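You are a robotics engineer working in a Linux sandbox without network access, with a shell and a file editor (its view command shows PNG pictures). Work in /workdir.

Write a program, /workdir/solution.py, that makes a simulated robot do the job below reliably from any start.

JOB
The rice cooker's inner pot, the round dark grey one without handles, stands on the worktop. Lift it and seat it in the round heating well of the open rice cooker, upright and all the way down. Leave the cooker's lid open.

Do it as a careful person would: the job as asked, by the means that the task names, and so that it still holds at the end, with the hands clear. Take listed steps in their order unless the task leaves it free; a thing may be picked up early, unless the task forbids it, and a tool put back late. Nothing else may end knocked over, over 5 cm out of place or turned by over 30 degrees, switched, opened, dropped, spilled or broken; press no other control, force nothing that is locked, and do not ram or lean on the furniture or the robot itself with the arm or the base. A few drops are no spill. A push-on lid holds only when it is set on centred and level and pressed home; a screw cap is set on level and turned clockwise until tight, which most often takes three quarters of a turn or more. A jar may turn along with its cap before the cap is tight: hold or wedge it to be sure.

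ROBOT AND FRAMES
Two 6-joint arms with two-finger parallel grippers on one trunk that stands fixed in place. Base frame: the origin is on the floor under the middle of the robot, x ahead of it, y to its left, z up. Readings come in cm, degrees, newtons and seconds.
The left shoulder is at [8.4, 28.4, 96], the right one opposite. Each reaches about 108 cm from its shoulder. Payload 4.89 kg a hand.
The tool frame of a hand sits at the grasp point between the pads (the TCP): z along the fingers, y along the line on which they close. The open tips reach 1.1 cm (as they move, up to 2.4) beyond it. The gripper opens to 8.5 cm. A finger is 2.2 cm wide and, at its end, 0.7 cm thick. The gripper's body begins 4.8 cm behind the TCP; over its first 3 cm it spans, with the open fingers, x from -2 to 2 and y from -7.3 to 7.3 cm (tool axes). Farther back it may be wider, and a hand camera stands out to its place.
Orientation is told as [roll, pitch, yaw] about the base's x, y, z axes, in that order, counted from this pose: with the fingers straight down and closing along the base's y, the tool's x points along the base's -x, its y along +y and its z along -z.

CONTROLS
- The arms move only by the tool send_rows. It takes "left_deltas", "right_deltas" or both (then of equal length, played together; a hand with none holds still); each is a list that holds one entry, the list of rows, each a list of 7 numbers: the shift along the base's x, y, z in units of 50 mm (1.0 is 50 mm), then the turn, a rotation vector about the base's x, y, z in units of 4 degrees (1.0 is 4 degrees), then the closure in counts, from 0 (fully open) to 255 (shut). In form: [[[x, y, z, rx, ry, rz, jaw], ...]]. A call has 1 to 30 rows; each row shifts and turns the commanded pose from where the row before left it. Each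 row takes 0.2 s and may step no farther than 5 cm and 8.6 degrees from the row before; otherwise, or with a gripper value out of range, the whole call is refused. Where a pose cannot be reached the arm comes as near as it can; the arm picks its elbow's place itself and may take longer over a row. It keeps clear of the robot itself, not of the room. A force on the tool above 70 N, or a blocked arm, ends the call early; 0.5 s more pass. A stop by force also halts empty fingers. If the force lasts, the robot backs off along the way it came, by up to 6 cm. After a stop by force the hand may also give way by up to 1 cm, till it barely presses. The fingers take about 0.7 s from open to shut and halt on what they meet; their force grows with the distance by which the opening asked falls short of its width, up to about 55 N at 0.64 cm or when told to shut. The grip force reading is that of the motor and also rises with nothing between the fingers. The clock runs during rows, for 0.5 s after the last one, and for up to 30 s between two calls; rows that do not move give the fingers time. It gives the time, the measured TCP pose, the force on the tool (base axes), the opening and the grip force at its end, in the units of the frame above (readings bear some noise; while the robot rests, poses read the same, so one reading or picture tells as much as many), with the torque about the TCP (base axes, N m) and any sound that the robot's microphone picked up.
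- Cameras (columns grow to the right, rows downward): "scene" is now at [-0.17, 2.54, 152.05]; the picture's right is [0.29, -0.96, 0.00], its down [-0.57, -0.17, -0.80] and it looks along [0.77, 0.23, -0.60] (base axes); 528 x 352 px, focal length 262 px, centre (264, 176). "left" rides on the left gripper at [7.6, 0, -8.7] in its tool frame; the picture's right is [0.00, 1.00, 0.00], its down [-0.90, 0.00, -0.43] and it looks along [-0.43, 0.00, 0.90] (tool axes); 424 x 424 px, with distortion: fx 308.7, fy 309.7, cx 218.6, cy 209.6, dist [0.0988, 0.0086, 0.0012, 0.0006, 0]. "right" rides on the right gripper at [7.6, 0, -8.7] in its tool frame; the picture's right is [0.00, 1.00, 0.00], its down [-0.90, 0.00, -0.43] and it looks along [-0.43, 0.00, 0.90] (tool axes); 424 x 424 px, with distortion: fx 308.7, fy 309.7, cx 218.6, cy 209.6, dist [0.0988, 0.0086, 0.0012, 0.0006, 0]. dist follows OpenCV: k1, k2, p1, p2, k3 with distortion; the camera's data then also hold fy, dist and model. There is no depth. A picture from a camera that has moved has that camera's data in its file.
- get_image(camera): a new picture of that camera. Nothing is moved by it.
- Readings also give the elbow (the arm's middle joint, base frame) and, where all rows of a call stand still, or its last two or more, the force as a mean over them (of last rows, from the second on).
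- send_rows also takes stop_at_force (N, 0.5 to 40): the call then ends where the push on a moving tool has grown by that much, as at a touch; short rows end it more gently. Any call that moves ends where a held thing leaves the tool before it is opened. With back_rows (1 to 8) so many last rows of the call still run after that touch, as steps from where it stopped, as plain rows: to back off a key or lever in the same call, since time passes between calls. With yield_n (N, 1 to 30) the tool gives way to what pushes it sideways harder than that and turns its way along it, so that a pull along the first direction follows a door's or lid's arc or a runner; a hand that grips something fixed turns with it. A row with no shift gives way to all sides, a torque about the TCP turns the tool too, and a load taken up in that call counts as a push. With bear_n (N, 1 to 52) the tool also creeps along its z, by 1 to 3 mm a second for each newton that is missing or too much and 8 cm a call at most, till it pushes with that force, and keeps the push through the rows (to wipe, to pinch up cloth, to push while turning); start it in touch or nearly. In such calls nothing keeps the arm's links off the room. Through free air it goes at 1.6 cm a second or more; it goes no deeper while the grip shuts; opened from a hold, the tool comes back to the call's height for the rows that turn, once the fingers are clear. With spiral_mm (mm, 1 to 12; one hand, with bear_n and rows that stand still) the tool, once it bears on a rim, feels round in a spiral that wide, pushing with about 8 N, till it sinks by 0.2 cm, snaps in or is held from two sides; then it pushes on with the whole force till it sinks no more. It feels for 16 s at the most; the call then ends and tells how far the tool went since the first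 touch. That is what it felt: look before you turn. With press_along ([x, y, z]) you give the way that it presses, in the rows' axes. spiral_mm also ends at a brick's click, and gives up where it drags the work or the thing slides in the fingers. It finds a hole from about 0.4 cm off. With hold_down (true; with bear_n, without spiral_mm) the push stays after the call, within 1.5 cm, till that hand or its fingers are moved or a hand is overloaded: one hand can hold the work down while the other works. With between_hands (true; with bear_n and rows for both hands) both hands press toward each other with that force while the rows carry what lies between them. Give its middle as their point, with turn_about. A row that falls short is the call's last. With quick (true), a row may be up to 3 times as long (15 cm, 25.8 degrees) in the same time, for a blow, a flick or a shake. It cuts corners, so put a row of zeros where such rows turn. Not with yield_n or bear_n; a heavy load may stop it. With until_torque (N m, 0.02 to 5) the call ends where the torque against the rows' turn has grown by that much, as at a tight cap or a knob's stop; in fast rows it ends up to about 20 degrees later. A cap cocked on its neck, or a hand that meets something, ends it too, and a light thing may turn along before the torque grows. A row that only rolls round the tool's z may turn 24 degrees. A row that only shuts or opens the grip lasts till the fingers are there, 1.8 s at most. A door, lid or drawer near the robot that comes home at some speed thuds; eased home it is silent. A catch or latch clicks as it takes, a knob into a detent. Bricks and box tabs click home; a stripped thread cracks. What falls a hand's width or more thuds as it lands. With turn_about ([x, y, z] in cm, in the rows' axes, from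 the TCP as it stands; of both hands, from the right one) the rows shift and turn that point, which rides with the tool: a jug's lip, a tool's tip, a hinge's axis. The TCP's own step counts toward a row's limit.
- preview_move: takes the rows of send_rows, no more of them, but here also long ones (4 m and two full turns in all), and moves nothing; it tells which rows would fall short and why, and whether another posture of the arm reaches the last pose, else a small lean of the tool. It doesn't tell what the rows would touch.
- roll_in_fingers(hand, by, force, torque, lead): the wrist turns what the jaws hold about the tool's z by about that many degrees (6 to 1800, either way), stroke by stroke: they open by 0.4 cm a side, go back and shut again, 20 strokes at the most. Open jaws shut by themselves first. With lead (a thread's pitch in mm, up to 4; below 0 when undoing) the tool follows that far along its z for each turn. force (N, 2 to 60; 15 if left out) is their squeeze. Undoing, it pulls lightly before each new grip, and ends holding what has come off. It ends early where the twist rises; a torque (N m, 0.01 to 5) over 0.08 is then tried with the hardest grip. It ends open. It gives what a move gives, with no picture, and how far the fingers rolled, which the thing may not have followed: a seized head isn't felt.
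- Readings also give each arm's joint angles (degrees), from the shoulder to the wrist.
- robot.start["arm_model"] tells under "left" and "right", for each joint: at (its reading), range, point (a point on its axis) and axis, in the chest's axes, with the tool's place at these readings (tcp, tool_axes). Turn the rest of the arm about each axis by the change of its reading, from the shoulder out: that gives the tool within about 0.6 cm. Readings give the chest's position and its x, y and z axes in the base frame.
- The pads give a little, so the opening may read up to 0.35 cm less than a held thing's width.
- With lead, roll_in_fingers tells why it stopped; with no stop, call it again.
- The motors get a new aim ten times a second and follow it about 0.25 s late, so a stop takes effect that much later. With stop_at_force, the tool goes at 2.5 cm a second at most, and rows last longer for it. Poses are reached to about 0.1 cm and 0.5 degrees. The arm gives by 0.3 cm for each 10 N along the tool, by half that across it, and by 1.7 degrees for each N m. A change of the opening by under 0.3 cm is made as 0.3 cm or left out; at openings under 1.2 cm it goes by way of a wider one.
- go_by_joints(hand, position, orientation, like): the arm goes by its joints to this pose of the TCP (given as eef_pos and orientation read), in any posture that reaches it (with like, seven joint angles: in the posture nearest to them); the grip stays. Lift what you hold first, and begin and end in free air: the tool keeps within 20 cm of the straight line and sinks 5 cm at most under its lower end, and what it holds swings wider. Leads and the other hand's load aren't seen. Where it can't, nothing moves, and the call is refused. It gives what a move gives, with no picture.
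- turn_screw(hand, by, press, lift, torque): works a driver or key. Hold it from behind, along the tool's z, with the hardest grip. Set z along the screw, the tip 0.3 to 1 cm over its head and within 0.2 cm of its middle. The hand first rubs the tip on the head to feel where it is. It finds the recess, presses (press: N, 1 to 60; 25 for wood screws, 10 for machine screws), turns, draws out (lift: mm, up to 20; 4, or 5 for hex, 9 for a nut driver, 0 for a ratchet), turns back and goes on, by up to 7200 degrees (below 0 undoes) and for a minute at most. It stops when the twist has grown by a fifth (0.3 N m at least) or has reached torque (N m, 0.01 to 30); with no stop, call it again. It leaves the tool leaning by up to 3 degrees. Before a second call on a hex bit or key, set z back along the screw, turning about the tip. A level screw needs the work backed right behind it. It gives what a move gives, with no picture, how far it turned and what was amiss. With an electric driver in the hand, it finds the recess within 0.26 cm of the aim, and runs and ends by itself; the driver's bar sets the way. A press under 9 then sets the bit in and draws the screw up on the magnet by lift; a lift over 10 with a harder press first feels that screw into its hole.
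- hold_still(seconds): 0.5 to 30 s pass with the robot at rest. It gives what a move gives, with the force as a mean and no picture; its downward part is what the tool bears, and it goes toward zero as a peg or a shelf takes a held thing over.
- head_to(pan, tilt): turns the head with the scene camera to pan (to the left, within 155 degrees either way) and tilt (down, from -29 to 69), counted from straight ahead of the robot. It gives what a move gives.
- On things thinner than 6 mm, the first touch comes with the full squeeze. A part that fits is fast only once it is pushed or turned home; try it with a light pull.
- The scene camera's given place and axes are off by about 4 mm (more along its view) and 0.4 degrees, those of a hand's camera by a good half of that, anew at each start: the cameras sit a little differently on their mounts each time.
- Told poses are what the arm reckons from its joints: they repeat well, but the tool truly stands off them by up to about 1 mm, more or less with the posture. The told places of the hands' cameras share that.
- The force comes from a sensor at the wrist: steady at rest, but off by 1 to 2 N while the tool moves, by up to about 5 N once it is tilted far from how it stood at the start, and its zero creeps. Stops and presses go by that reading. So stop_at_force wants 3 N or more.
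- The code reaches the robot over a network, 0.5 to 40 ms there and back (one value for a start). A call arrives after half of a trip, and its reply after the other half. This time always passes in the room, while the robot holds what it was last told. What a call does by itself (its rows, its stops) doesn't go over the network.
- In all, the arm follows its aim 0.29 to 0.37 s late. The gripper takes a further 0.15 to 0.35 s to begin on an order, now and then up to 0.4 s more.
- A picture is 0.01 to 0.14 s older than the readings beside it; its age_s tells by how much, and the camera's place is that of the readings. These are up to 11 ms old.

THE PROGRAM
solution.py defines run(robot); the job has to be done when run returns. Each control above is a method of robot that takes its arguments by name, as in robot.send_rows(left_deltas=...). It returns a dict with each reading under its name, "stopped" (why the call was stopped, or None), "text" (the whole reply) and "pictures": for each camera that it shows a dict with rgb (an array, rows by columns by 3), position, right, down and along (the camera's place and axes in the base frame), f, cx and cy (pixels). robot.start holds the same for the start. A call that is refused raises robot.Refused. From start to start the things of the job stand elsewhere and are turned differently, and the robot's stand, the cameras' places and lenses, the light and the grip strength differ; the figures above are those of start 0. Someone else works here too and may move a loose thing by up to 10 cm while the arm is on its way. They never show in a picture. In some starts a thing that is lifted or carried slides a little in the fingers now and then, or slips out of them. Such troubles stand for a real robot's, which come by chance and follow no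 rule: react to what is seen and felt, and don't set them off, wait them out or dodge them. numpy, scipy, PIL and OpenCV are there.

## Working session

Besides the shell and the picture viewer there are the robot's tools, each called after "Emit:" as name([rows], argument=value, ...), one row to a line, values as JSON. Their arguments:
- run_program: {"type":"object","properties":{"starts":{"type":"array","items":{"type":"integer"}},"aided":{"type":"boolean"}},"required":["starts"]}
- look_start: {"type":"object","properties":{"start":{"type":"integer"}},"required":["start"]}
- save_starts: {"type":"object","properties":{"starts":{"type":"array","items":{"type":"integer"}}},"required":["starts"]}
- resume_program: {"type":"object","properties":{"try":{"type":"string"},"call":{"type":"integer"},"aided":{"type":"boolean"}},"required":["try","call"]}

Start 0 reads:
t: 0.0
left_eef_pos: [48.71, 35.84, 114.19]
left_orientation: [0.0, 0.0, -0.1]
left_wrist_force: [0.0, 0.0, 0.0]
left_ft_torque: [0.0, 0.0, 0.0]
left_finger_gap: 8.51
left_grasp_force: 0.1
left_joint angles: [-9.8, -11.1, 0.0, 100.0, 89.0, 90.0, -9.9]
left_elbow: [-1.89, 39.9, 137.68]
right_eef_pos: [47.33, -2.76, 115.08]
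right_orientation: [0.0, 0.0, 0.1]
right_wrist_force: [0.0, 0.0, 0.0]
right_ft_torque: [0.0, 0.0, 0.0]
right_finger_gap: 8.51
right_grasp_force: 0.0
right_joint angles: [29.9, 8.4, 0.0, 79.8, 88.2, 90.0, 29.9]
right_elbow: [11.0, -38.31, 138.0]
chest position: [0.01, -0.01, 95.99]
chest axes: [[1.0, 0.0, 0.0], [0.0, 1.0, 0.0], [0.0, 0.0, 1.0]]
head pan, tilt: [16.8, 36.8]
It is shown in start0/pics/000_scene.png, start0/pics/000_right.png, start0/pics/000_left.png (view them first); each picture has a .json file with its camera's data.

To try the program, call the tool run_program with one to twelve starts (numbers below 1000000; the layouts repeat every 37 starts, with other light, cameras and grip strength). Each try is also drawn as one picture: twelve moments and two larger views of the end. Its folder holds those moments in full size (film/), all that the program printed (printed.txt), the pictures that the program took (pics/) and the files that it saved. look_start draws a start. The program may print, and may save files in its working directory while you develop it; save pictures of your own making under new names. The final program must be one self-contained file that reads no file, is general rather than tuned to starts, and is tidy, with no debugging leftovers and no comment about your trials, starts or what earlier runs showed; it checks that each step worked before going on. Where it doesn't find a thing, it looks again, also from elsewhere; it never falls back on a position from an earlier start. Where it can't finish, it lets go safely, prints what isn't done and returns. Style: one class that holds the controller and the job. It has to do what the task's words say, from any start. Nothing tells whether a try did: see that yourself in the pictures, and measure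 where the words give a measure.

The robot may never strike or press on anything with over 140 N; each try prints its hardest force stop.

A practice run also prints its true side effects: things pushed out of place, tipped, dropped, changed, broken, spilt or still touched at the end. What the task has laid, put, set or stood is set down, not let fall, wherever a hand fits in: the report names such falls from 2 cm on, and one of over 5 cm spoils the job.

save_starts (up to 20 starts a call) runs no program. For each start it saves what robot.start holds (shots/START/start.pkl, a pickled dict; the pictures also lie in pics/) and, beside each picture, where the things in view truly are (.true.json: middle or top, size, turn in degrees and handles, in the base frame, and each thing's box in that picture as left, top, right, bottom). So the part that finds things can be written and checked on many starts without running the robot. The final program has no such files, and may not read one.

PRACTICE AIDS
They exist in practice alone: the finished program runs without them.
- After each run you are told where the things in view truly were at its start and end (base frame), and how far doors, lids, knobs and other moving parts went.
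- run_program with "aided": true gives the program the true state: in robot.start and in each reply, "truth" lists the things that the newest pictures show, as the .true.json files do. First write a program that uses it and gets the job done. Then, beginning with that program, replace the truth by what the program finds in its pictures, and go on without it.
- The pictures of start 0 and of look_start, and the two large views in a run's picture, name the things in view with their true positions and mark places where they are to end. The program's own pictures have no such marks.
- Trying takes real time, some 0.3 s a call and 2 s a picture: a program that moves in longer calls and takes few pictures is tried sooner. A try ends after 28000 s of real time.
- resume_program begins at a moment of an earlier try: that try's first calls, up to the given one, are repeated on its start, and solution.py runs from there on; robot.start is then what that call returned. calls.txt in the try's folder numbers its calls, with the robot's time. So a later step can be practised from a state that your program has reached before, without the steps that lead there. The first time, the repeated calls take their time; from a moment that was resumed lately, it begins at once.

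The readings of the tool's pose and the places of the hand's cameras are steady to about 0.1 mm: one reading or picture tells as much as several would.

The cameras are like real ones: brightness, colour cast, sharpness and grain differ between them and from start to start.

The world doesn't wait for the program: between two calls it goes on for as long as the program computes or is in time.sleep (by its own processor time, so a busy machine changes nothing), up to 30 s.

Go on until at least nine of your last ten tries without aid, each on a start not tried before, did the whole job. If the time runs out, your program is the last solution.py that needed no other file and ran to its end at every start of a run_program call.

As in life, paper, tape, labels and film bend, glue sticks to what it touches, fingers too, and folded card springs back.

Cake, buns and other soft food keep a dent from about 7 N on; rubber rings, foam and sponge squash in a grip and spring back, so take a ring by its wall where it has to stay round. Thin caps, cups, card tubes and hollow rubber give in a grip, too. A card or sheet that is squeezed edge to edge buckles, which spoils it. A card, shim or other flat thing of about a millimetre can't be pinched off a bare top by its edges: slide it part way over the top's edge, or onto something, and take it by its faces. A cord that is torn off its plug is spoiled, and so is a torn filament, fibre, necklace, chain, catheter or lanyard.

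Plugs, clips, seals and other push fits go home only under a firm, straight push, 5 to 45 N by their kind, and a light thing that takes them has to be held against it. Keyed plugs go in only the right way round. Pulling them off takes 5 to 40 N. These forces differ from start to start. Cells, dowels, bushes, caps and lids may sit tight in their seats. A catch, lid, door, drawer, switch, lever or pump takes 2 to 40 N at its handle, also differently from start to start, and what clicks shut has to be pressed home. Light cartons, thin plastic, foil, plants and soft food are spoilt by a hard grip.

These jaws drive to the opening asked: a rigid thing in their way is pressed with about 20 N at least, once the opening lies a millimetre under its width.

```bash
cd /workdir; ls -laR . | head -50; cat start0/pics/*.json; nproc; free -g; python3 -V; pip list 2>/dev/null
```

```text
.:
total 16
drwxr-xr-x  4 agent agent 4096 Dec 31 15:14 .
drwxr-xr-x 22 root  root  4096 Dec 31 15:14 ..
drwxr-xr-x  2 agent agent 4096 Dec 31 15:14 pics
drwxr-xr-x  3 agent agent 4096 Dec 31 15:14 start0

./pics:
total 8
drwxr-xr-x 2 agent agent 4096 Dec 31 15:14 .
drwxr-xr-x 4 agent agent 4096 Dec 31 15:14 ..

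./start0:
total 12
drwxr-xr-x 3 agent agent 4096 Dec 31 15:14 .
drwxr-xr-x 4 agent agent 4096 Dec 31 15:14 ..
drwxr-xr-x 2 agent agent 4096 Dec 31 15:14 pics

./start0/pics:
total 832
drwxr-xr-x 2 agent agent   4096 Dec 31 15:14 .
drwxr-xr-x 3 agent agent   4096 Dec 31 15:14 ..
-rw-r--r-- 1 agent agent    268 Jan  1  1970 000_left.json
-rw-r--r-- 1 agent agent 266715 Jan  1  1970 000_left.png
-rw-r--r-- 1 agent agent    270 Jan  1  1970 000_right.json
-rw-r--r-- 1 agent agent 221100 Jan  1  1970 000_right.png
-rw-r--r-- 1 agent agent    195 Jan  1  1970 000_scene.json
-rw-r--r-- 1 agent agent 339581 Jan  1  1970 000_scene.png
{"position": [41.06, 35.82, 122.86], "right": [0.0014, 1.0, 0.0015], "down": [0.903, -0.0019, 0.4297], "along": [0.4297, 0.0007, -0.903], "f": 308.7, "cx": 218.6, "cy": 209.6, "fy": 309.7, "dist": [0.0988, 0.0086, 0.0012, 0.0006, 0], "model": "radial", "age_s": 0.042}{"position": [39.81, -2.85, 123.83], "right": [-0.0008, 1.0, 0.0013], "down": [0.9026, 0.0001, 0.4305], "along": [0.4305, 0.0015, -0.9026], "f": 308.7, "cx": 218.6, "cy": 209.6, "fy": 309.7, "dist": [0.0988, 0.0086, 0.0012, 0.0006, 0], "model": "radial", "age_s": 0.024}{"position": [-0.17, 2.54, 152.05], "right": [0.2888, -0.9574, 0.0], "down": [-0.5728, -0.1728, -0.8013], "along": [0.7671, 0.2314, -0.5983], "f": 262.2, "cx": 264.0, "cy": 176.0, "age_s": 0.052}2
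               total        used        free      shared  buff/cache   available
Mem:               3           0           3           0           0           3
Swap:              0           0           0
Python 3.13.15
```

View /workdir/start0/pics/000_scene.png

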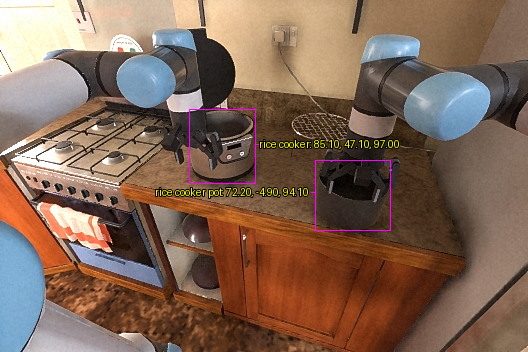

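View /workdir/start0/pics/000_right.png

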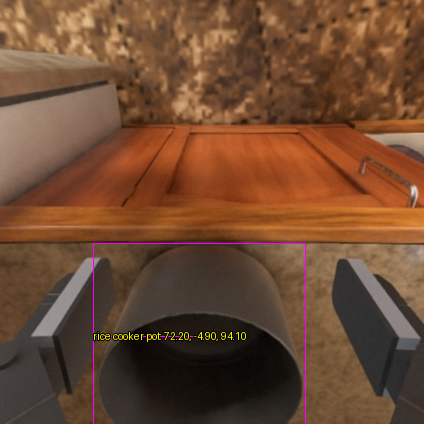

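View /workdir/start0/pics/000_left.png

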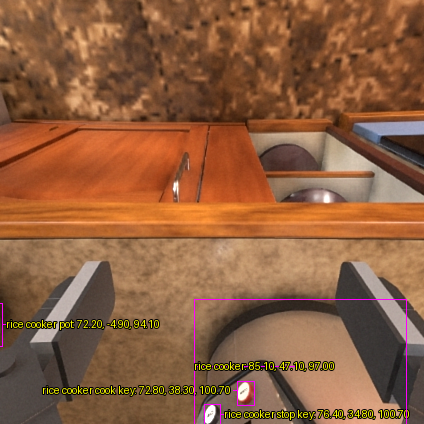

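Emit:
save_starts(starts=[0,1,2,3,4,5,6,7,8,9,10,11,12,13,14,15,16,17,18,19])

```text
shots/0: start.pkl, pics/000_scene.true.json, pics/000_right.true.json, pics/000_left.true.json
shots/1: start.pkl, pics/000_scene.true.json, pics/000_right.true.json, pics/000_left.true.json
shots/2: start.pkl, pics/000_scene.true.json, pics/000_right.true.json, pics/000_left.true.json
shots/3: start.pkl, pics/000_scene.true.json, pics/000_right.true.json, pics/000_left.true.json
shots/4: start.pkl, pics/000_scene.true.json, pics/000_right.true.json, pics/000_left.true.json
shots/5: start.pkl, pics/000_scene.true.json, pics/000_right.true.json, pics/000_left.true.json
shots/6: start.pkl, pics/000_scene.true.json, pics/000_right.true.json, pics/000_left.true.json
shots/7: start.pkl, pics/000_scene.true.json, pics/000_right.true.json, pics/000_left.true.json
shots/8: start.pkl, pics/000_scene.true.json, pics/000_right.true.json, pics/000_left.true.json
shots/9: start.pkl, pics/000_scene.true.json, pics/000_right.true.json, pics/000_left.true.json
shots/10: start.pkl, pics/000_scene.true.json, pics/000_right.true.json, pics/000_left.true.json
shots/11: start.pkl, pics/000_scene.true.json, pics/000_right.true.json, pics/000_left.true.json
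shots/12: start.pkl, pics/000_scene.true.json, pics/000_right.true.json, pics/000_left.true.json
shots/13: start.pkl, pics/000_scene.true.json, pics/000_right.true.json, pics/000_left.true.json
shots/14: start.pkl, pics/000_scene.true.json, pics/000_right.true.json, pics/000_left.true.json
shots/15: start.pkl, pics/000_scene.true.json, pics/000_right.true.json, pics/000_left.true.json
shots/16: start.pkl, pics/000_scene.true.json, pics/000_right.true.json, pics/000_left.true.json
shots/17: start.pkl, pics/000_scene.true.json, pics/000_right.true.json, pics/000_left.true.json
shots/18: start.pkl, pics/000_scene.true.json, pics/000_right.true.json, pics/000_left.true.json
shots/19: start.pkl, pics/000_scene.true.json, pics/000_right.true.json, pics/000_left.true.json
```

```bash
cd /workdir; ls -R shots | head -40; cat shots/0/pics/*.true.json; python3 -c "
import pickle,pprint
d=pickle.load(open('shots/0/start.pkl','rb'))
for k,v in d.items():
    if k=='pictures':
        for c,p in v.items(): print(c,{a:(b if a!='rgb' else b.shape) for a,b in p.items()})
    else: print(k,repr(v))
"; python3 -c "import cv2,numpy,scipy,PIL;print(cv2.__version__,numpy.__version__,scipy.__version__)"; python3 -c "import matplotlib"
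```

```text
shots:
0
1
10
11
12
13
14
15
16
17
18
19
2
3
4
5
6
7
8
9

shots/0:
pics
start.pkl

shots/0/pics:
000_left.json
000_left.png
000_left.true.json
000_right.json
000_right.png
000_right.true.json
000_scene.json
000_scene.png
000_scene.true.json

shots/1:
pics
start.pkl
{"time_s": 0.0, "things": [{"name": "rice cooker pot", "centre": [72.2, -4.9, 94.1], "size": [22.0, 22.0, 14.2], "yaw": -136.0, "tilt": 0, "foot_top_z": [87.0, 101.2], "box": [-5, 303, 2, 346]}, {"name": "rice cooker cook key", "centre": [72.8, 38.3, 100.7], "moves": "slides", "axis": [0.71, 0.71, 0.0], "now": -0.0, "shut_open": [0.0, 0.3], "box": [237, 381, 254, 405]}, {"name": "rice cooker stop key", "centre": [76.4, 34.8, 100.7], "moves": "slides", "axis": [0.71, 0.71, 0.0], "now": -0.0, "shut_open": [0.0, 0.3], "box": [204, 404, 220, 427]}, {"name": "rice cooker", "centre": [85.1, 47.1, 97.0], "size": [26.4, 29.2, 20.0], "yaw": -45.0, "tilt": 0, "foot_top_z": [87.0, 107.1], "box": [194, 299, 406, 439]}]}{"time_s": 0.0, "things": [{"name": "rice cooker pot", "centre": [72.2, -4.9, 94.1], "size": [22.0, 22.0, 14.2], "yaw": -136.0, "tilt": 0, "foot_top_z": [87.0, 101.2], "box": [93, 243, 305, 434]}, {"name": "rice cooker cook key", "centre": [72.8, 38.3, 100.7], "moves": "slides", "axis": [0.71, 0.71, 0.0], "now": -0.0, "shut_open": [0.0, 0.3]}, {"name": "rice cooker stop key", "centre": [76.4, 34.8, 100.7], "moves": "slides", "axis": [0.71, 0.71, 0.0], "now": -0.0, "shut_open": [0.0, 0.3]}, {"name": "rice cooker", "centre": [85.1, 47.1, 97.0], "size": [26.4, 29.2, 20.0], "yaw": -45.0, "tilt": 0, "foot_top_z": [87.0, 107.1]}]}{"time_s": 0.0, "things": [{"name": "rice cooker pot", "centre": [72.2, -4.9, 94.1], "size": [22.0, 22.0, 14.2], "yaw": -136.0, "tilt": 0, "foot_top_z": [87.0, 101.2], "box":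 [315, 160, 390, 230]}, {"name": "rice cooker cook key", "centre": [72.8, 38.3, 100.7], "moves": "slides", "axis": [0.71, 0.71, 0.0], "now": -0.0, "shut_open": [0.0, 0.3]}, {"name": "rice cooker stop key", "centre": [76.4, 34.8, 100.7], "moves": "slides", "axis": [0.71, 0.71, 0.0], "now": -0.0, "shut_open": [0.0, 0.3]}, {"name": "rice cooker", "centre": [85.1, 47.1, 97.0], "size": [26.4, 29.2, 20.0], "yaw": -45.0, "tilt": 0, "foot_top_z": [87.0, 107.1], "box": [189, 109, 255, 183]}]}stopped None
text 't: 0.0\nleft_eef_pos: [48.71, 35.84, 114.19]\nleft_orientation: [0.0, 0.0, -0.1]\nleft_wrist_force: [0.0, 0.0, 0.0]\nleft_ft_torque: [0.0, 0.0, 0.0]\nleft_finger_gap: 8.51\nleft_grasp_force: 0.1\nleft_joint angles: [-9.8, -11.1, 0.0, 100.0, 89.0, 90.0, -9.9]\nleft_elbow: [-1.89, 39.9, 137.68]\nright_eef_pos: [47.33, -2.76, 115.08]\nright_orientation: [0.0, 0.0, 0.1]\nright_wrist_force: [0.0, 0.0, 0.0]\nright_ft_torque: [0.0, 0.0, 0.0]\nright_finger_gap: 8.51\nright_grasp_force: 0.0\nright_joint angles: [29.9, 8.4, 0.0, 79.8, 88.2, 90.0, 29.9]\nright_elbow: [11.0, -38.31, 138.0]\nchest position: [0.01, -0.01, 95.99]\nchest axes: [[1.0, 0.0, 0.0], [0.0, 1.0, 0.0], [0.0, 0.0, 1.0]]\nhead pan, tilt: [16.8, 36.8]'
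t 0.0
left_eef_pos [48.71, 35.84, 114.19]
left_orientation [0.0, 0.0, -0.1]
left_wrist_force [0.0, 0.0, 0.0]
left_ft_torque [0.0, 0.0, 0.0]
left_finger_gap 8.51
left_grasp_force 0.1
left_joint angles [-9.8, -11.1, 0.0, 100.0, 89.0, 90.0, -9.9]
left_elbow [-1.89, 39.9, 137.68]
right_eef_pos [47.33, -2.76, 115.08]
right_orientation [0.0, 0.0, 0.1]
right_wrist_force [0.0, 0.0, 0.0]
right_ft_torque [0.0, 0.0, 0.0]
right_finger_gap 8.51
right_grasp_force 0.0
right_joint angles [29.9, 8.4, 0.0, 79.8, 88.2, 90.0, 29.9]
right_elbow [11.0, -38.31, 138.0]
chest position [0.01, -0.01, 95.99]
chest axes [[1.0, 0.0, 0.0], [0.0, 1.0, 0.0], [0.0, 0.0, 1.0]]
head pan, tilt [16.8, 36.8]
scene {'position': array([ -0.17,   2.54, 152.05]), 'right': array([ 0.2888, -0.9574,  0.    ]), 'down': array([-0.5728, -0.1728, -0.8013]), 'along': array([ 0.7671,  0.2314, -0.5983]), 'f': 262.2, 'cx': 264.0, 'cy': 176.0, 'age_s': 0.052, 'rgb': (352, 528, 3)}
right {'position': array([ 39.81,  -2.85, 123.83]), 'right': array([-8.0e-04,  1.0e+00,  1.3e-03]), 'down': array([9.026e-01, 1.000e-04, 4.305e-01]), 'along': array([ 0.4305,  0.0015, -0.9026]), 'f': 308.7, 'cx': 218.6, 'cy': 209.6, 'fy': 309.7, 'dist': array([0.0988, 0.0086, 0.0012, 0.0006, 0.    ]), 'model': 'radial', 'age_s': 0.024, 'rgb': (424, 424, 3)}
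left {'position': array([ 41.06,  35.82, 122.86]), 'right': array([0.0014, 1.    , 0.0015]), 'down': array([ 0.903 , -0.0019,  0.4297]), 'along': array([ 4.297e-01,  7.000e-04, -9.030e-01]), 'f': 308.7, 'cx': 218.6, 'cy': 209.6, 'fy': 309.7, 'dist': array([0.0988, 0.0086, 0.0012, 0.0006, 0.    ]), 'model': 'radial', 'age_s': 0.042, 'rgb': (424, 424, 3)}
arm_model {'left': {'at': [-9.85, -11.06, 0.0, 100.05, 88.95, 90.05, -9.9], 'range': [[-170.0, 170.0], [-95.0, 112.0], [0.0, 0.0], [2.0, 164.0], [-66.0, 273.0], [-170.0, 170.0], [-175.0, 175.0]], 'point': [[6.0, 42.0, 0.0], [8.36, 28.4, 0.0], [8.36, 28.4, 0.0], [-1.91, 39.92, 41.71], [36.7, 46.62, 42.4], [38.88, 34.11, 42.4], [48.72, 35.82, 32.39]], 'axis': [[0.0, 0.0, -1.0], [-0.1711, 0.9853, 0.0], [0.0, 0.0, 0.0], [-0.1711, 0.9853, 0.0], [0.1711, -0.9853, 0.0], [0.9853, 0.1711, -0.0007], [0.0008, -0.0007, 1.0]], 'slides': [False, False, False, False, False, False, False], 'tcp': [48.71, 35.83, 18.19], 'tool_axes': [[-1.0, 0.0009, 0.0008], [0.0009, 1.0, 0.0007], [-0.0008, 0.0007, -1.0]]}, 'right': {'at': [29.92, 8.39, 0.0, 79.77, 88.18, 89.97, 29.86], 'range': [[-170.0, 170.0], [-95.0, 112.0], [0.0, 0.0], [2.0, 164.0], [-66.0, 273.0], [-170.0, 170.0], [-175.0, 175.0]], 'point': [[6.0, -42.0, 0.0], [-0.88, -30.04, 0.0], [-0.88, -30.04, 0.0], [11.03, -38.3, 42.05], [44.98, -18.76, 43.3], [38.65, -7.75, 43.3], [47.32, -2.75, 33.31]], 'axis': [[0.0, 0.0, 1.0], [-0.4988, 0.8667, 0.0], [0.0, 0.0, 0.0], [-0.4988, 0.8667, 0.0], [0.4988, -0.8667, 0.0], [-0.8667, -0.4988, -0.0004], [0.0001, 0.0007, -1.0]], 'slides': [False, False, False, False, False, False, False], 'tcp': [47.32, -2.75, 19.1], 'tool_axes': [[-1.0, -0.0011, -0.0001], [-0.0011, 1.0, 0.0007], [0.0001, 0.0007, -1.0]]}}
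4.12.0 2.3.5 1.16.1Traceback (most recent call last):
  File "<string>", line 1, in <module>
    import matplotlib
ModuleNotFoundError: No module named 'matplotlib'
```

Emit:
save_starts(starts=[20,21,22,23,24,25,26,27,28,29,30,31,32,33,34,35,36])

```text
shots/20: start.pkl, pics/000_scene.true.json, pics/000_right.true.json, pics/000_left.true.json
shots/21: start.pkl, pics/000_scene.true.json, pics/000_right.true.json, pics/000_left.true.json
shots/22: start.pkl, pics/000_scene.true.json, pics/000_right.true.json, pics/000_left.true.json
shots/23: start.pkl, pics/000_scene.true.json, pics/000_right.true.json, pics/000_left.true.json
shots/24: start.pkl, pics/000_scene.true.json, pics/000_right.true.json, pics/000_left.true.json
shots/25: start.pkl, pics/000_scene.true.json, pics/000_right.true.json, pics/000_left.true.json
shots/26: start.pkl, pics/000_scene.true.json, pics/000_right.true.json, pics/000_left.true.json
shots/27: start.pkl, pics/000_scene.true.json, pics/000_right.true.json, pics/000_left.true.json
shots/28: start.pkl, pics/000_scene.true.json, pics/000_right.true.json, pics/000_left.true.json
shots/29: start.pkl, pics/000_scene.true.json, pics/000_right.true.json, pics/000_left.true.json
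shots/30: start.pkl, pics/000_scene.true.json, pics/000_right.true.json, pics/000_left.true.json
shots/31: start.pkl, pics/000_scene.true.json, pics/000_right.true.json, pics/000_left.true.json
shots/32: start.pkl, pics/000_scene.true.json, pics/000_right.true.json, pics/000_left.true.json
shots/33: start.pkl, pics/000_scene.true.json, pics/000_right.true.json, pics/000_left.true.json
shots/34: start.pkl, pics/000_scene.true.json, pics/000_right.true.json, pics/000_left.true.json
shots/35: start.pkl, pics/000_scene.true.json, pics/000_right.true.json, pics/000_left.true.json
shots/36: start.pkl, pics/000_scene.true.json, pics/000_right.true.json, pics/000_left.true.json
```

```bash
cd /workdir; mkdir -p dev; cat > dev/summ.py <<'E'
import pickle,json,glob,numpy as np,cv2
ims=[]
for s in range(37):
    d=pickle.load(open(f'shots/{s}/start.pkl','rb'))
    t=json.load(open(f'shots/{s}/pics/000_scene.true.json'))['things']
    T={x['name']:x for x in t}
    p=T.get('rice cooker pot');c=T.get('rice cooker')
    print(s,'P',p and (p['centre'],p['size'][0],p['size'][2],p['foot_top_z'][0]),'C',c and (c['centre'],c['size'],c['yaw']),'L',d['left_eef_pos'],'R',d['right_eef_pos'],d['head pan, tilt'],d['chest position'][2],[k for k in T if 'rice cooker' not in k])
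    im=d['pictures']['scene']['rgb'].copy() if 'pictures' in d else d['scene']['rgb'].copy()
    cv2.putText(im,str(s),(5,25),0,0.9,(0,255,0),2)
    ims.append(im)
ims+= [np.zeros_like(ims[0])]*11
for k in range(4):
    g=np.vstack([np.hstack(ims[k*12+r*3:k*12+r*3+3]) for r in range(4)])
    cv2.imwrite(f'dev/m{k}.png',g[:,:,::-1])
E
python3 dev/summ.py
```

```text
0 P ([72.2, -4.9, 94.1], 22.0, 14.2, 87.0) C ([85.1, 47.1, 97.0], [26.4, 29.2, 20.0], -45.0) L [48.71, 35.84, 114.19] R [47.33, -2.76, 115.08] [16.8, 36.8] 95.99 []
1 P ([75.7, 8.2, 94.1], 22.0, 14.2, 87.0) C ([85.1, 47.1, 97.0], [26.4, 29.2, 20.0], -45.0) L [51.93, 41.37, 123.09] R [47.38, -1.57, 113.65] [20.2, 33.9] 95.99 []
2 P ([71.0, 0.5, 94.1], 22.0, 14.2, 87.0) C ([85.1, 47.1, 97.0], [26.4, 29.2, 20.0], -45.0) L [48.27, 41.65, 114.75] R [47.38, -1.27, 115.93] [13.1, 39.0] 96.0 []
3 P ([70.5, -4.0, 94.1], 22.0, 14.2, 87.0) C ([85.1, 52.1, 97.0], [26.4, 29.2, 20.0], -45.0) L [48.93, 47.21, 120.6] R [47.02, -6.21, 113.94] [10.4, 48.1] 95.98 []
4 P ([51.1, -53.9, 94.1], 22.0, 14.2, 87.0) C None L [38.27, -6.59, 122.1] R [39.35, -50.64, 122.2] [-17.2, 34.7] 96.0 []
5 P ([71.3, 15.0, 94.1], 22.0, 14.2, 87.0) C ([85.1, 52.1, 97.0], [26.4, 29.2, 20.0], -45.0) L [51.67, 58.01, 115.57] R [38.73, 2.07, 121.52] [26.5, 40.2] 95.98 []
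6 P ([70.0, 0.5, 94.1], 22.0, 14.2, 87.0) C None L [44.9, 33.56, 123.13] R [30.28, -46.15, 119.45] [22.5, 46.7] 96.0 []
7 P ([72.3, 6.3, 94.1], 22.0, 14.2, 87.0) C None L [46.87, 40.04, 121.04] R [47.41, 0.43, 117.83] [9.8, 39.9] 96.01 []
8 P ([72.7, 1.2, 94.1], 22.0, 14.2, 87.0) C ([85.1, 47.1, 97.0], [26.4, 29.2, 20.0], -45.0) L [49.67, 40.5, 120.22] R [38.67, -3.35, 121.17] [11.6, 45.7] 96.0 []
9 P ([75.8, 0.5, 94.1], 22.0, 14.2, 87.0) C ([85.1, 42.1, 97.0], [26.4, 29.2, 20.0], -45.0) L [61.25, 46.11, 114.35] R [47.23, -4.36, 115.47] [5.9, 30.9] 96.0 []
10 P ([70.2, 10.3, 94.1], 22.0, 14.2, 87.0) C ([85.1, 47.1, 97.0], [26.4, 29.2, 20.0], -45.0) L [49.69, 53.74, 115.23] R [47.12, -5.93, 118.11] [30.8, 34.0] 96.0 []
11 P ([75.8, 6.3, 94.1], 22.0, 14.2, 87.0) C None L [42.64, 36.39, 118.93] R [47.29, -3.62, 118.06] [27.2, 32.0] 96.02 []
12 P ([74.4, 13.2, 94.1], 22.0, 14.2, 87.0) C None L [41.83, 50.12, 115.52] R [30.46, -44.07, 119.04] [19.0, 43.9] 96.01 []
13 P ([72.6, 2.2, 94.1], 22.0, 14.2, 87.0) C ([85.1, 42.1, 97.0], [26.4, 29.2, 20.0], -45.0) L [54.23, 47.85, 114.19] R [38.66, -3.85, 120.54] [11.6, 42.5] 95.99 []
14 P ([74.7, -2.5, 94.1], 22.0, 14.2, 87.0) C ([85.1, 47.1, 97.0], [26.4, 29.2, 20.0], -45.0) L [50.66, 43.63, 120.66] R [46.4, -9.79, 116.68] [16.2, 43.9] 96.02 []
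15 P ([74.6, 1.0, 94.1], 22.0, 14.2, 87.0) C ([85.1, 37.1, 97.0], [26.4, 29.2, 20.0], -45.0) L [53.46, 37.01, 119.65] R [47.18, -4.75, 117.17] [15.4, 29.5] 96.0 []
16 P ([71.9, 6.1, 94.1], 22.0, 14.2, 87.0) C None L [44.94, 45.42, 115.3] R [47.03, -6.34, 115.43] [16.6, 45.5] 95.98 []
17 P ([73.9, 13.4, 94.1], 22.0, 14.2, 87.0) C ([85.1, 52.1, 97.0], [26.4, 29.2, 20.0], -45.0) L [57.79, 54.54, 118.3] R [47.39, -2.31, 112.71] [26.6, 39.9] 95.99 []
18 P ([71.8, 7.0, 94.1], 22.0, 14.2, 87.0) C ([85.1, 47.1, 97.0], [26.4, 29.2, 20.0], -45.0) L [56.7, 52.29, 113.67] R [38.72, -2.41, 121.3] [6.9, 32.3] 96.01 []
19 P ([70.1, -0.6, 94.1], 22.0, 14.2, 87.0) C None L [46.0, 32.09, 114.42] R [46.41, -9.66, 117.23] [17.7, 36.2] 95.99 []
20 P ([73.8, 1.5, 94.1], 22.0, 14.2, 87.0) C ([85.1, 37.1, 97.0], [26.4, 29.2, 20.0], -45.0) L [50.73, 40.95, 115.88] R [46.68, -8.39, 114.48] [14.0, 42.8] 95.99 []
21 P ([74.6, 13.6, 94.1], 22.0, 14.2, 87.0) C ([85.1, 47.1, 97.0], [26.4, 29.2, 20.0], -45.0) L [53.21, 44.0, 114.3] R [47.39, 0.31, 114.71] [9.0, 30.2] 95.99 []
22 P ([69.4, -0.5, 94.1], 22.0, 14.2, 87.0) C ([85.1, 47.1, 97.0], [26.4, 29.2, 20.0], -45.0) L [47.12, 42.15, 116.72] R [38.8, -0.58, 121.16] [20.0, 46.2] 96.0 []
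23 P ([71.6, 19.0, 94.1], 22.0, 14.2, 87.0) C ([85.1, 52.1, 97.0], [26.4, 29.2, 20.0], -45.0) L [47.18, 45.87, 118.64] R [38.68, 3.41, 122.95] [17.8, 31.7] 96.02 []
24 P ([72.3, -4.6, 94.1], 22.0, 14.2, 87.0) C ([85.1, 47.1, 97.0], [26.4, 29.2, 20.0], -45.0) L [52.81, 38.85, 116.73] R [30.65, -46.64, 115.64] [3.1, 27.9] 95.99 []
25 P ([74.0, -3.1, 94.1], 22.0, 14.2, 87.0) C ([85.1, 42.1, 97.0], [26.4, 29.2, 20.0], -45.0) L [57.62, 35.89, 115.59] R [47.02, -5.94, 118.27] [23.3, 37.3] 95.99 []
26 P ([73.8, -1.5, 94.1], 22.0, 14.2, 87.0) C ([85.1, 47.1, 97.0], [26.4, 29.2, 20.0], -45.0) L [58.33, 42.04, 117.88] R [46.86, -7.45, 113.89] [24.6, 39.1] 95.99 []
27 P ([74.1, 9.0, 94.1], 22.0, 14.2, 87.0) C ([85.1, 47.1, 97.0], [26.4, 29.2, 20.0], -45.0) L [51.99, 39.1, 117.4] R [47.43, -0.49, 115.2] [27.3, 36.6] 95.99 []
28 P ([70.5, 10.3, 94.1], 22.0, 14.2, 87.0) C ([85.1, 47.1, 97.0], [26.4, 29.2, 20.0], -45.0) L [49.38, 43.96, 112.92] R [47.38, -1.83, 112.61] [21.5, 42.7] 96.01 []
29 P ([73.4, 4.4, 94.1], 22.0, 14.2, 87.0) C None L [49.03, 46.48, 122.87] R [38.47, -5.48, 120.95] [15.2, 36.0] 96.0 []
30 P ([71.2, 10.8, 94.1], 22.0, 14.2, 87.0) C None L [47.08, 52.93, 119.4] R [47.37, -3.05, 117.6] [27.3, 47.9] 95.99 []
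31 P ([75.3, 8.6, 94.1], 22.0, 14.2, 87.0) C None L [44.82, 33.69, 122.43] R [38.71, -2.38, 122.21] [10.7, 37.1] 96.0 []
32 P ([71.9, 0.3, 94.1], 22.0, 14.2, 87.0) C None L [40.66, 38.55, 123.46] R [47.12, -5.45, 115.58] [5.0, 36.7] 96.0 []
33 P ([71.3, 13.1, 94.1], 22.0, 14.2, 87.0) C ([85.1, 52.1, 97.0], [26.4, 29.2, 20.0], -45.0) L [47.99, 41.87, 115.44] R [38.56, -3.73, 120.78] [15.4, 40.6] 96.0 []
34 P ([70.9, 7.6, 94.1], 22.0, 14.2, 87.0) C None L [42.91, 36.12, 120.14] R [46.91, -7.17, 116.23] [27.1, 36.2] 95.99 []
35 P ([72.3, 2.5, 94.1], 22.0, 14.2, 87.0) C None L [45.01, 41.76, 117.14] R [47.19, -4.86, 115.01] [7.8, 43.0] 95.99 []
36 P ([73.3, 8.6, 94.1], 22.0, 14.2, 87.0) C ([85.1, 47.1, 97.0], [26.4, 29.2, 20.0], -45.0) L [57.73, 55.04, 114.1] R [47.02, -6.31, 113.91] [6.7, 33.3] 96.01 []
```

View /workdir/dev/m0.png

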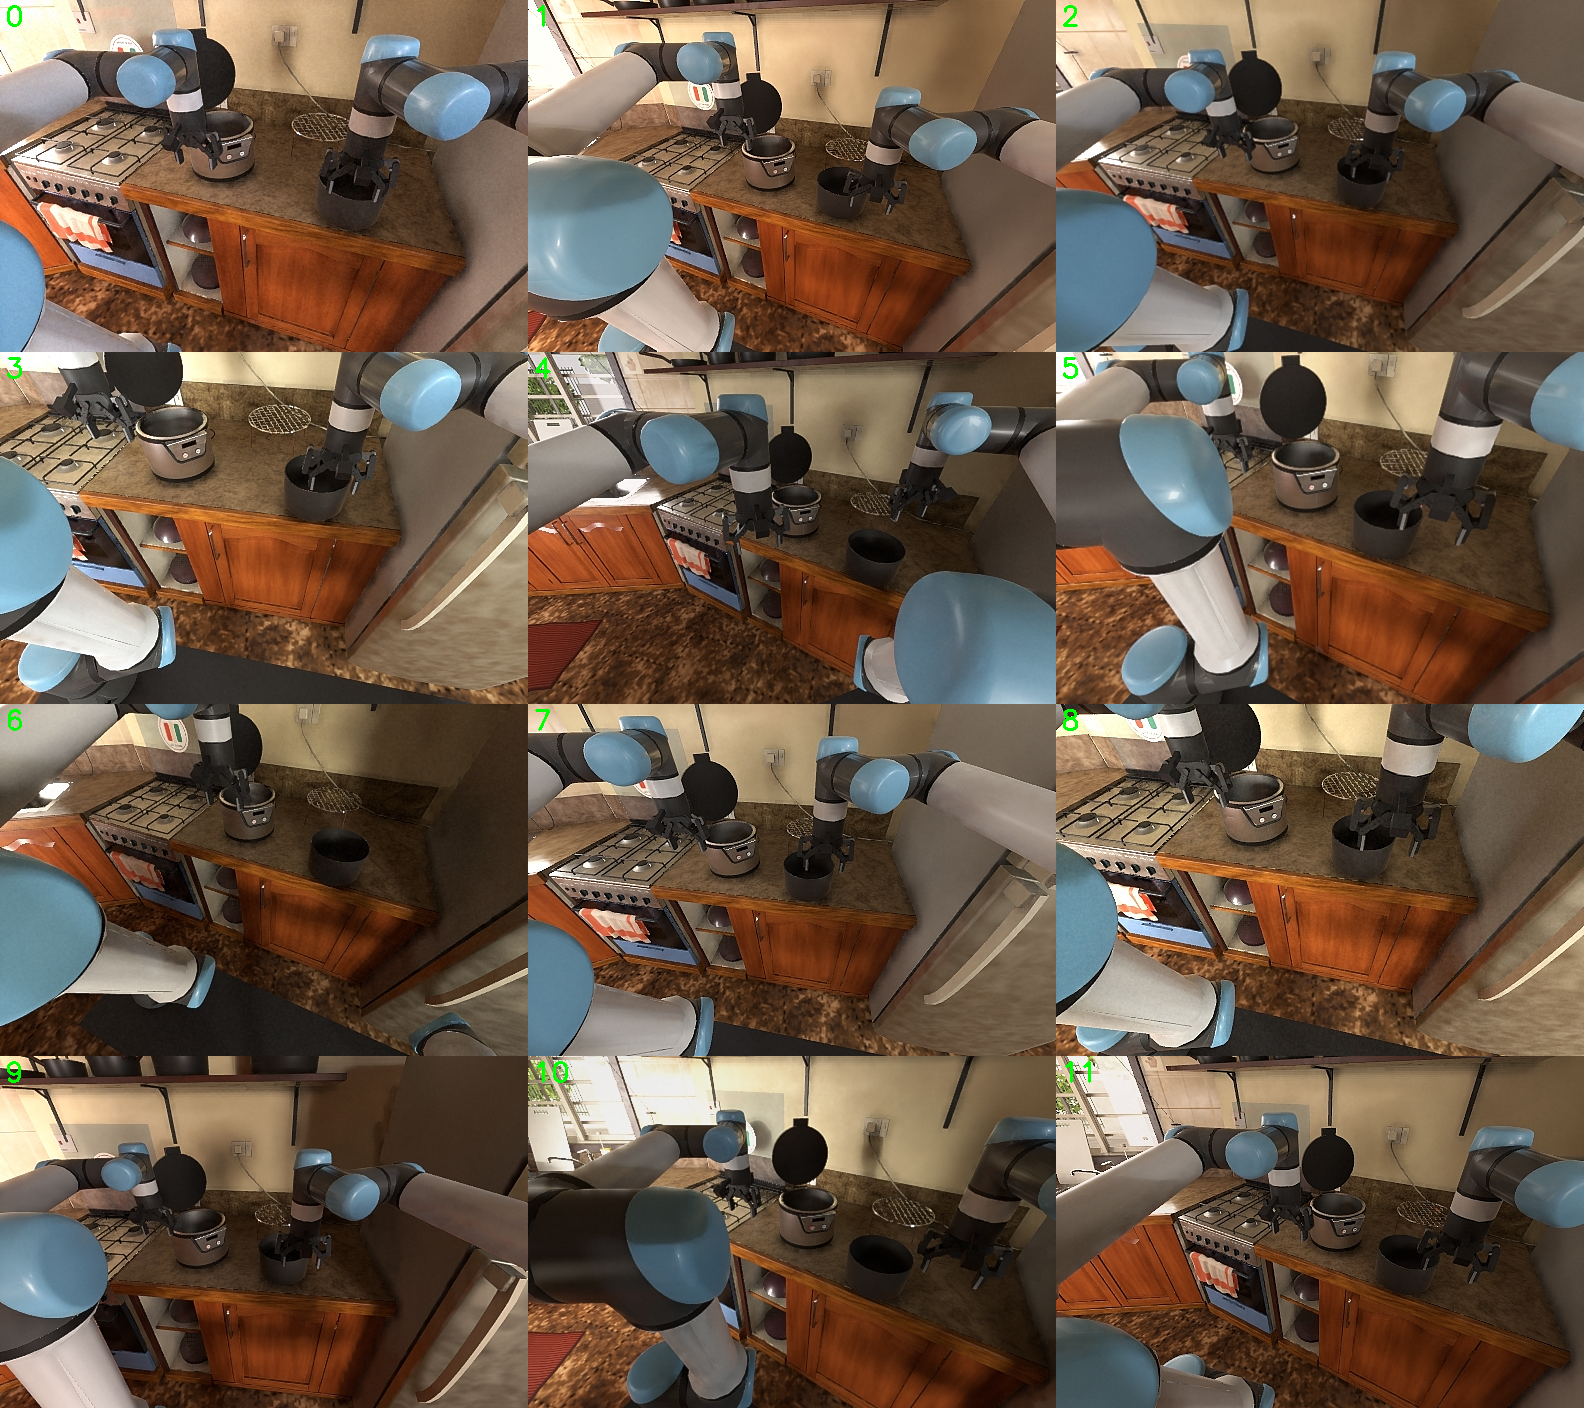

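Emit:
look_start(start=4)

```text
t: 0.0
left_eef_pos: [38.27, -6.59, 122.1]
left_orientation: [0.0, 0.0, 0.1]
left_wrist_force: [0.0, 0.0, 0.0]
left_ft_torque: [0.0, 0.0, 0.0]
left_finger_gap: 8.51
left_grasp_force: 0.1
left_joint angles: [43.2, 11.6, 0.0, 65.7, 77.3, 90.0, 43.2]
left_elbow: [11.69, 35.7, 137.6]
right_eef_pos: [39.35, -50.64, 122.2]
right_orientation: [0.0, 0.0, 0.1]
right_wrist_force: [0.0, 0.0, 0.0]
right_ft_torque: [0.0, 0.0, 0.0]
right_finger_gap: 8.51
right_grasp_force: 0.0
right_joint angles: [-37.5, -22.0, 0.0, 95.7, 73.7, 90.0, -37.5]
right_elbow: [-6.19, -31.8, 135.4]
chest position: [-0.01, 0.01, 96.0]
chest axes: [[1.0, 0.0004, 0.0], [-0.0004, 1.0, 0.0], [0.0, 0.0, 1.0]]
head pan, tilt: [-17.2, 34.7]
pictures: runs/003_start4/pics/000_scene.png, runs/003_start4/pics/000_right.png, runs/003_start4/pics/000_left.png
```

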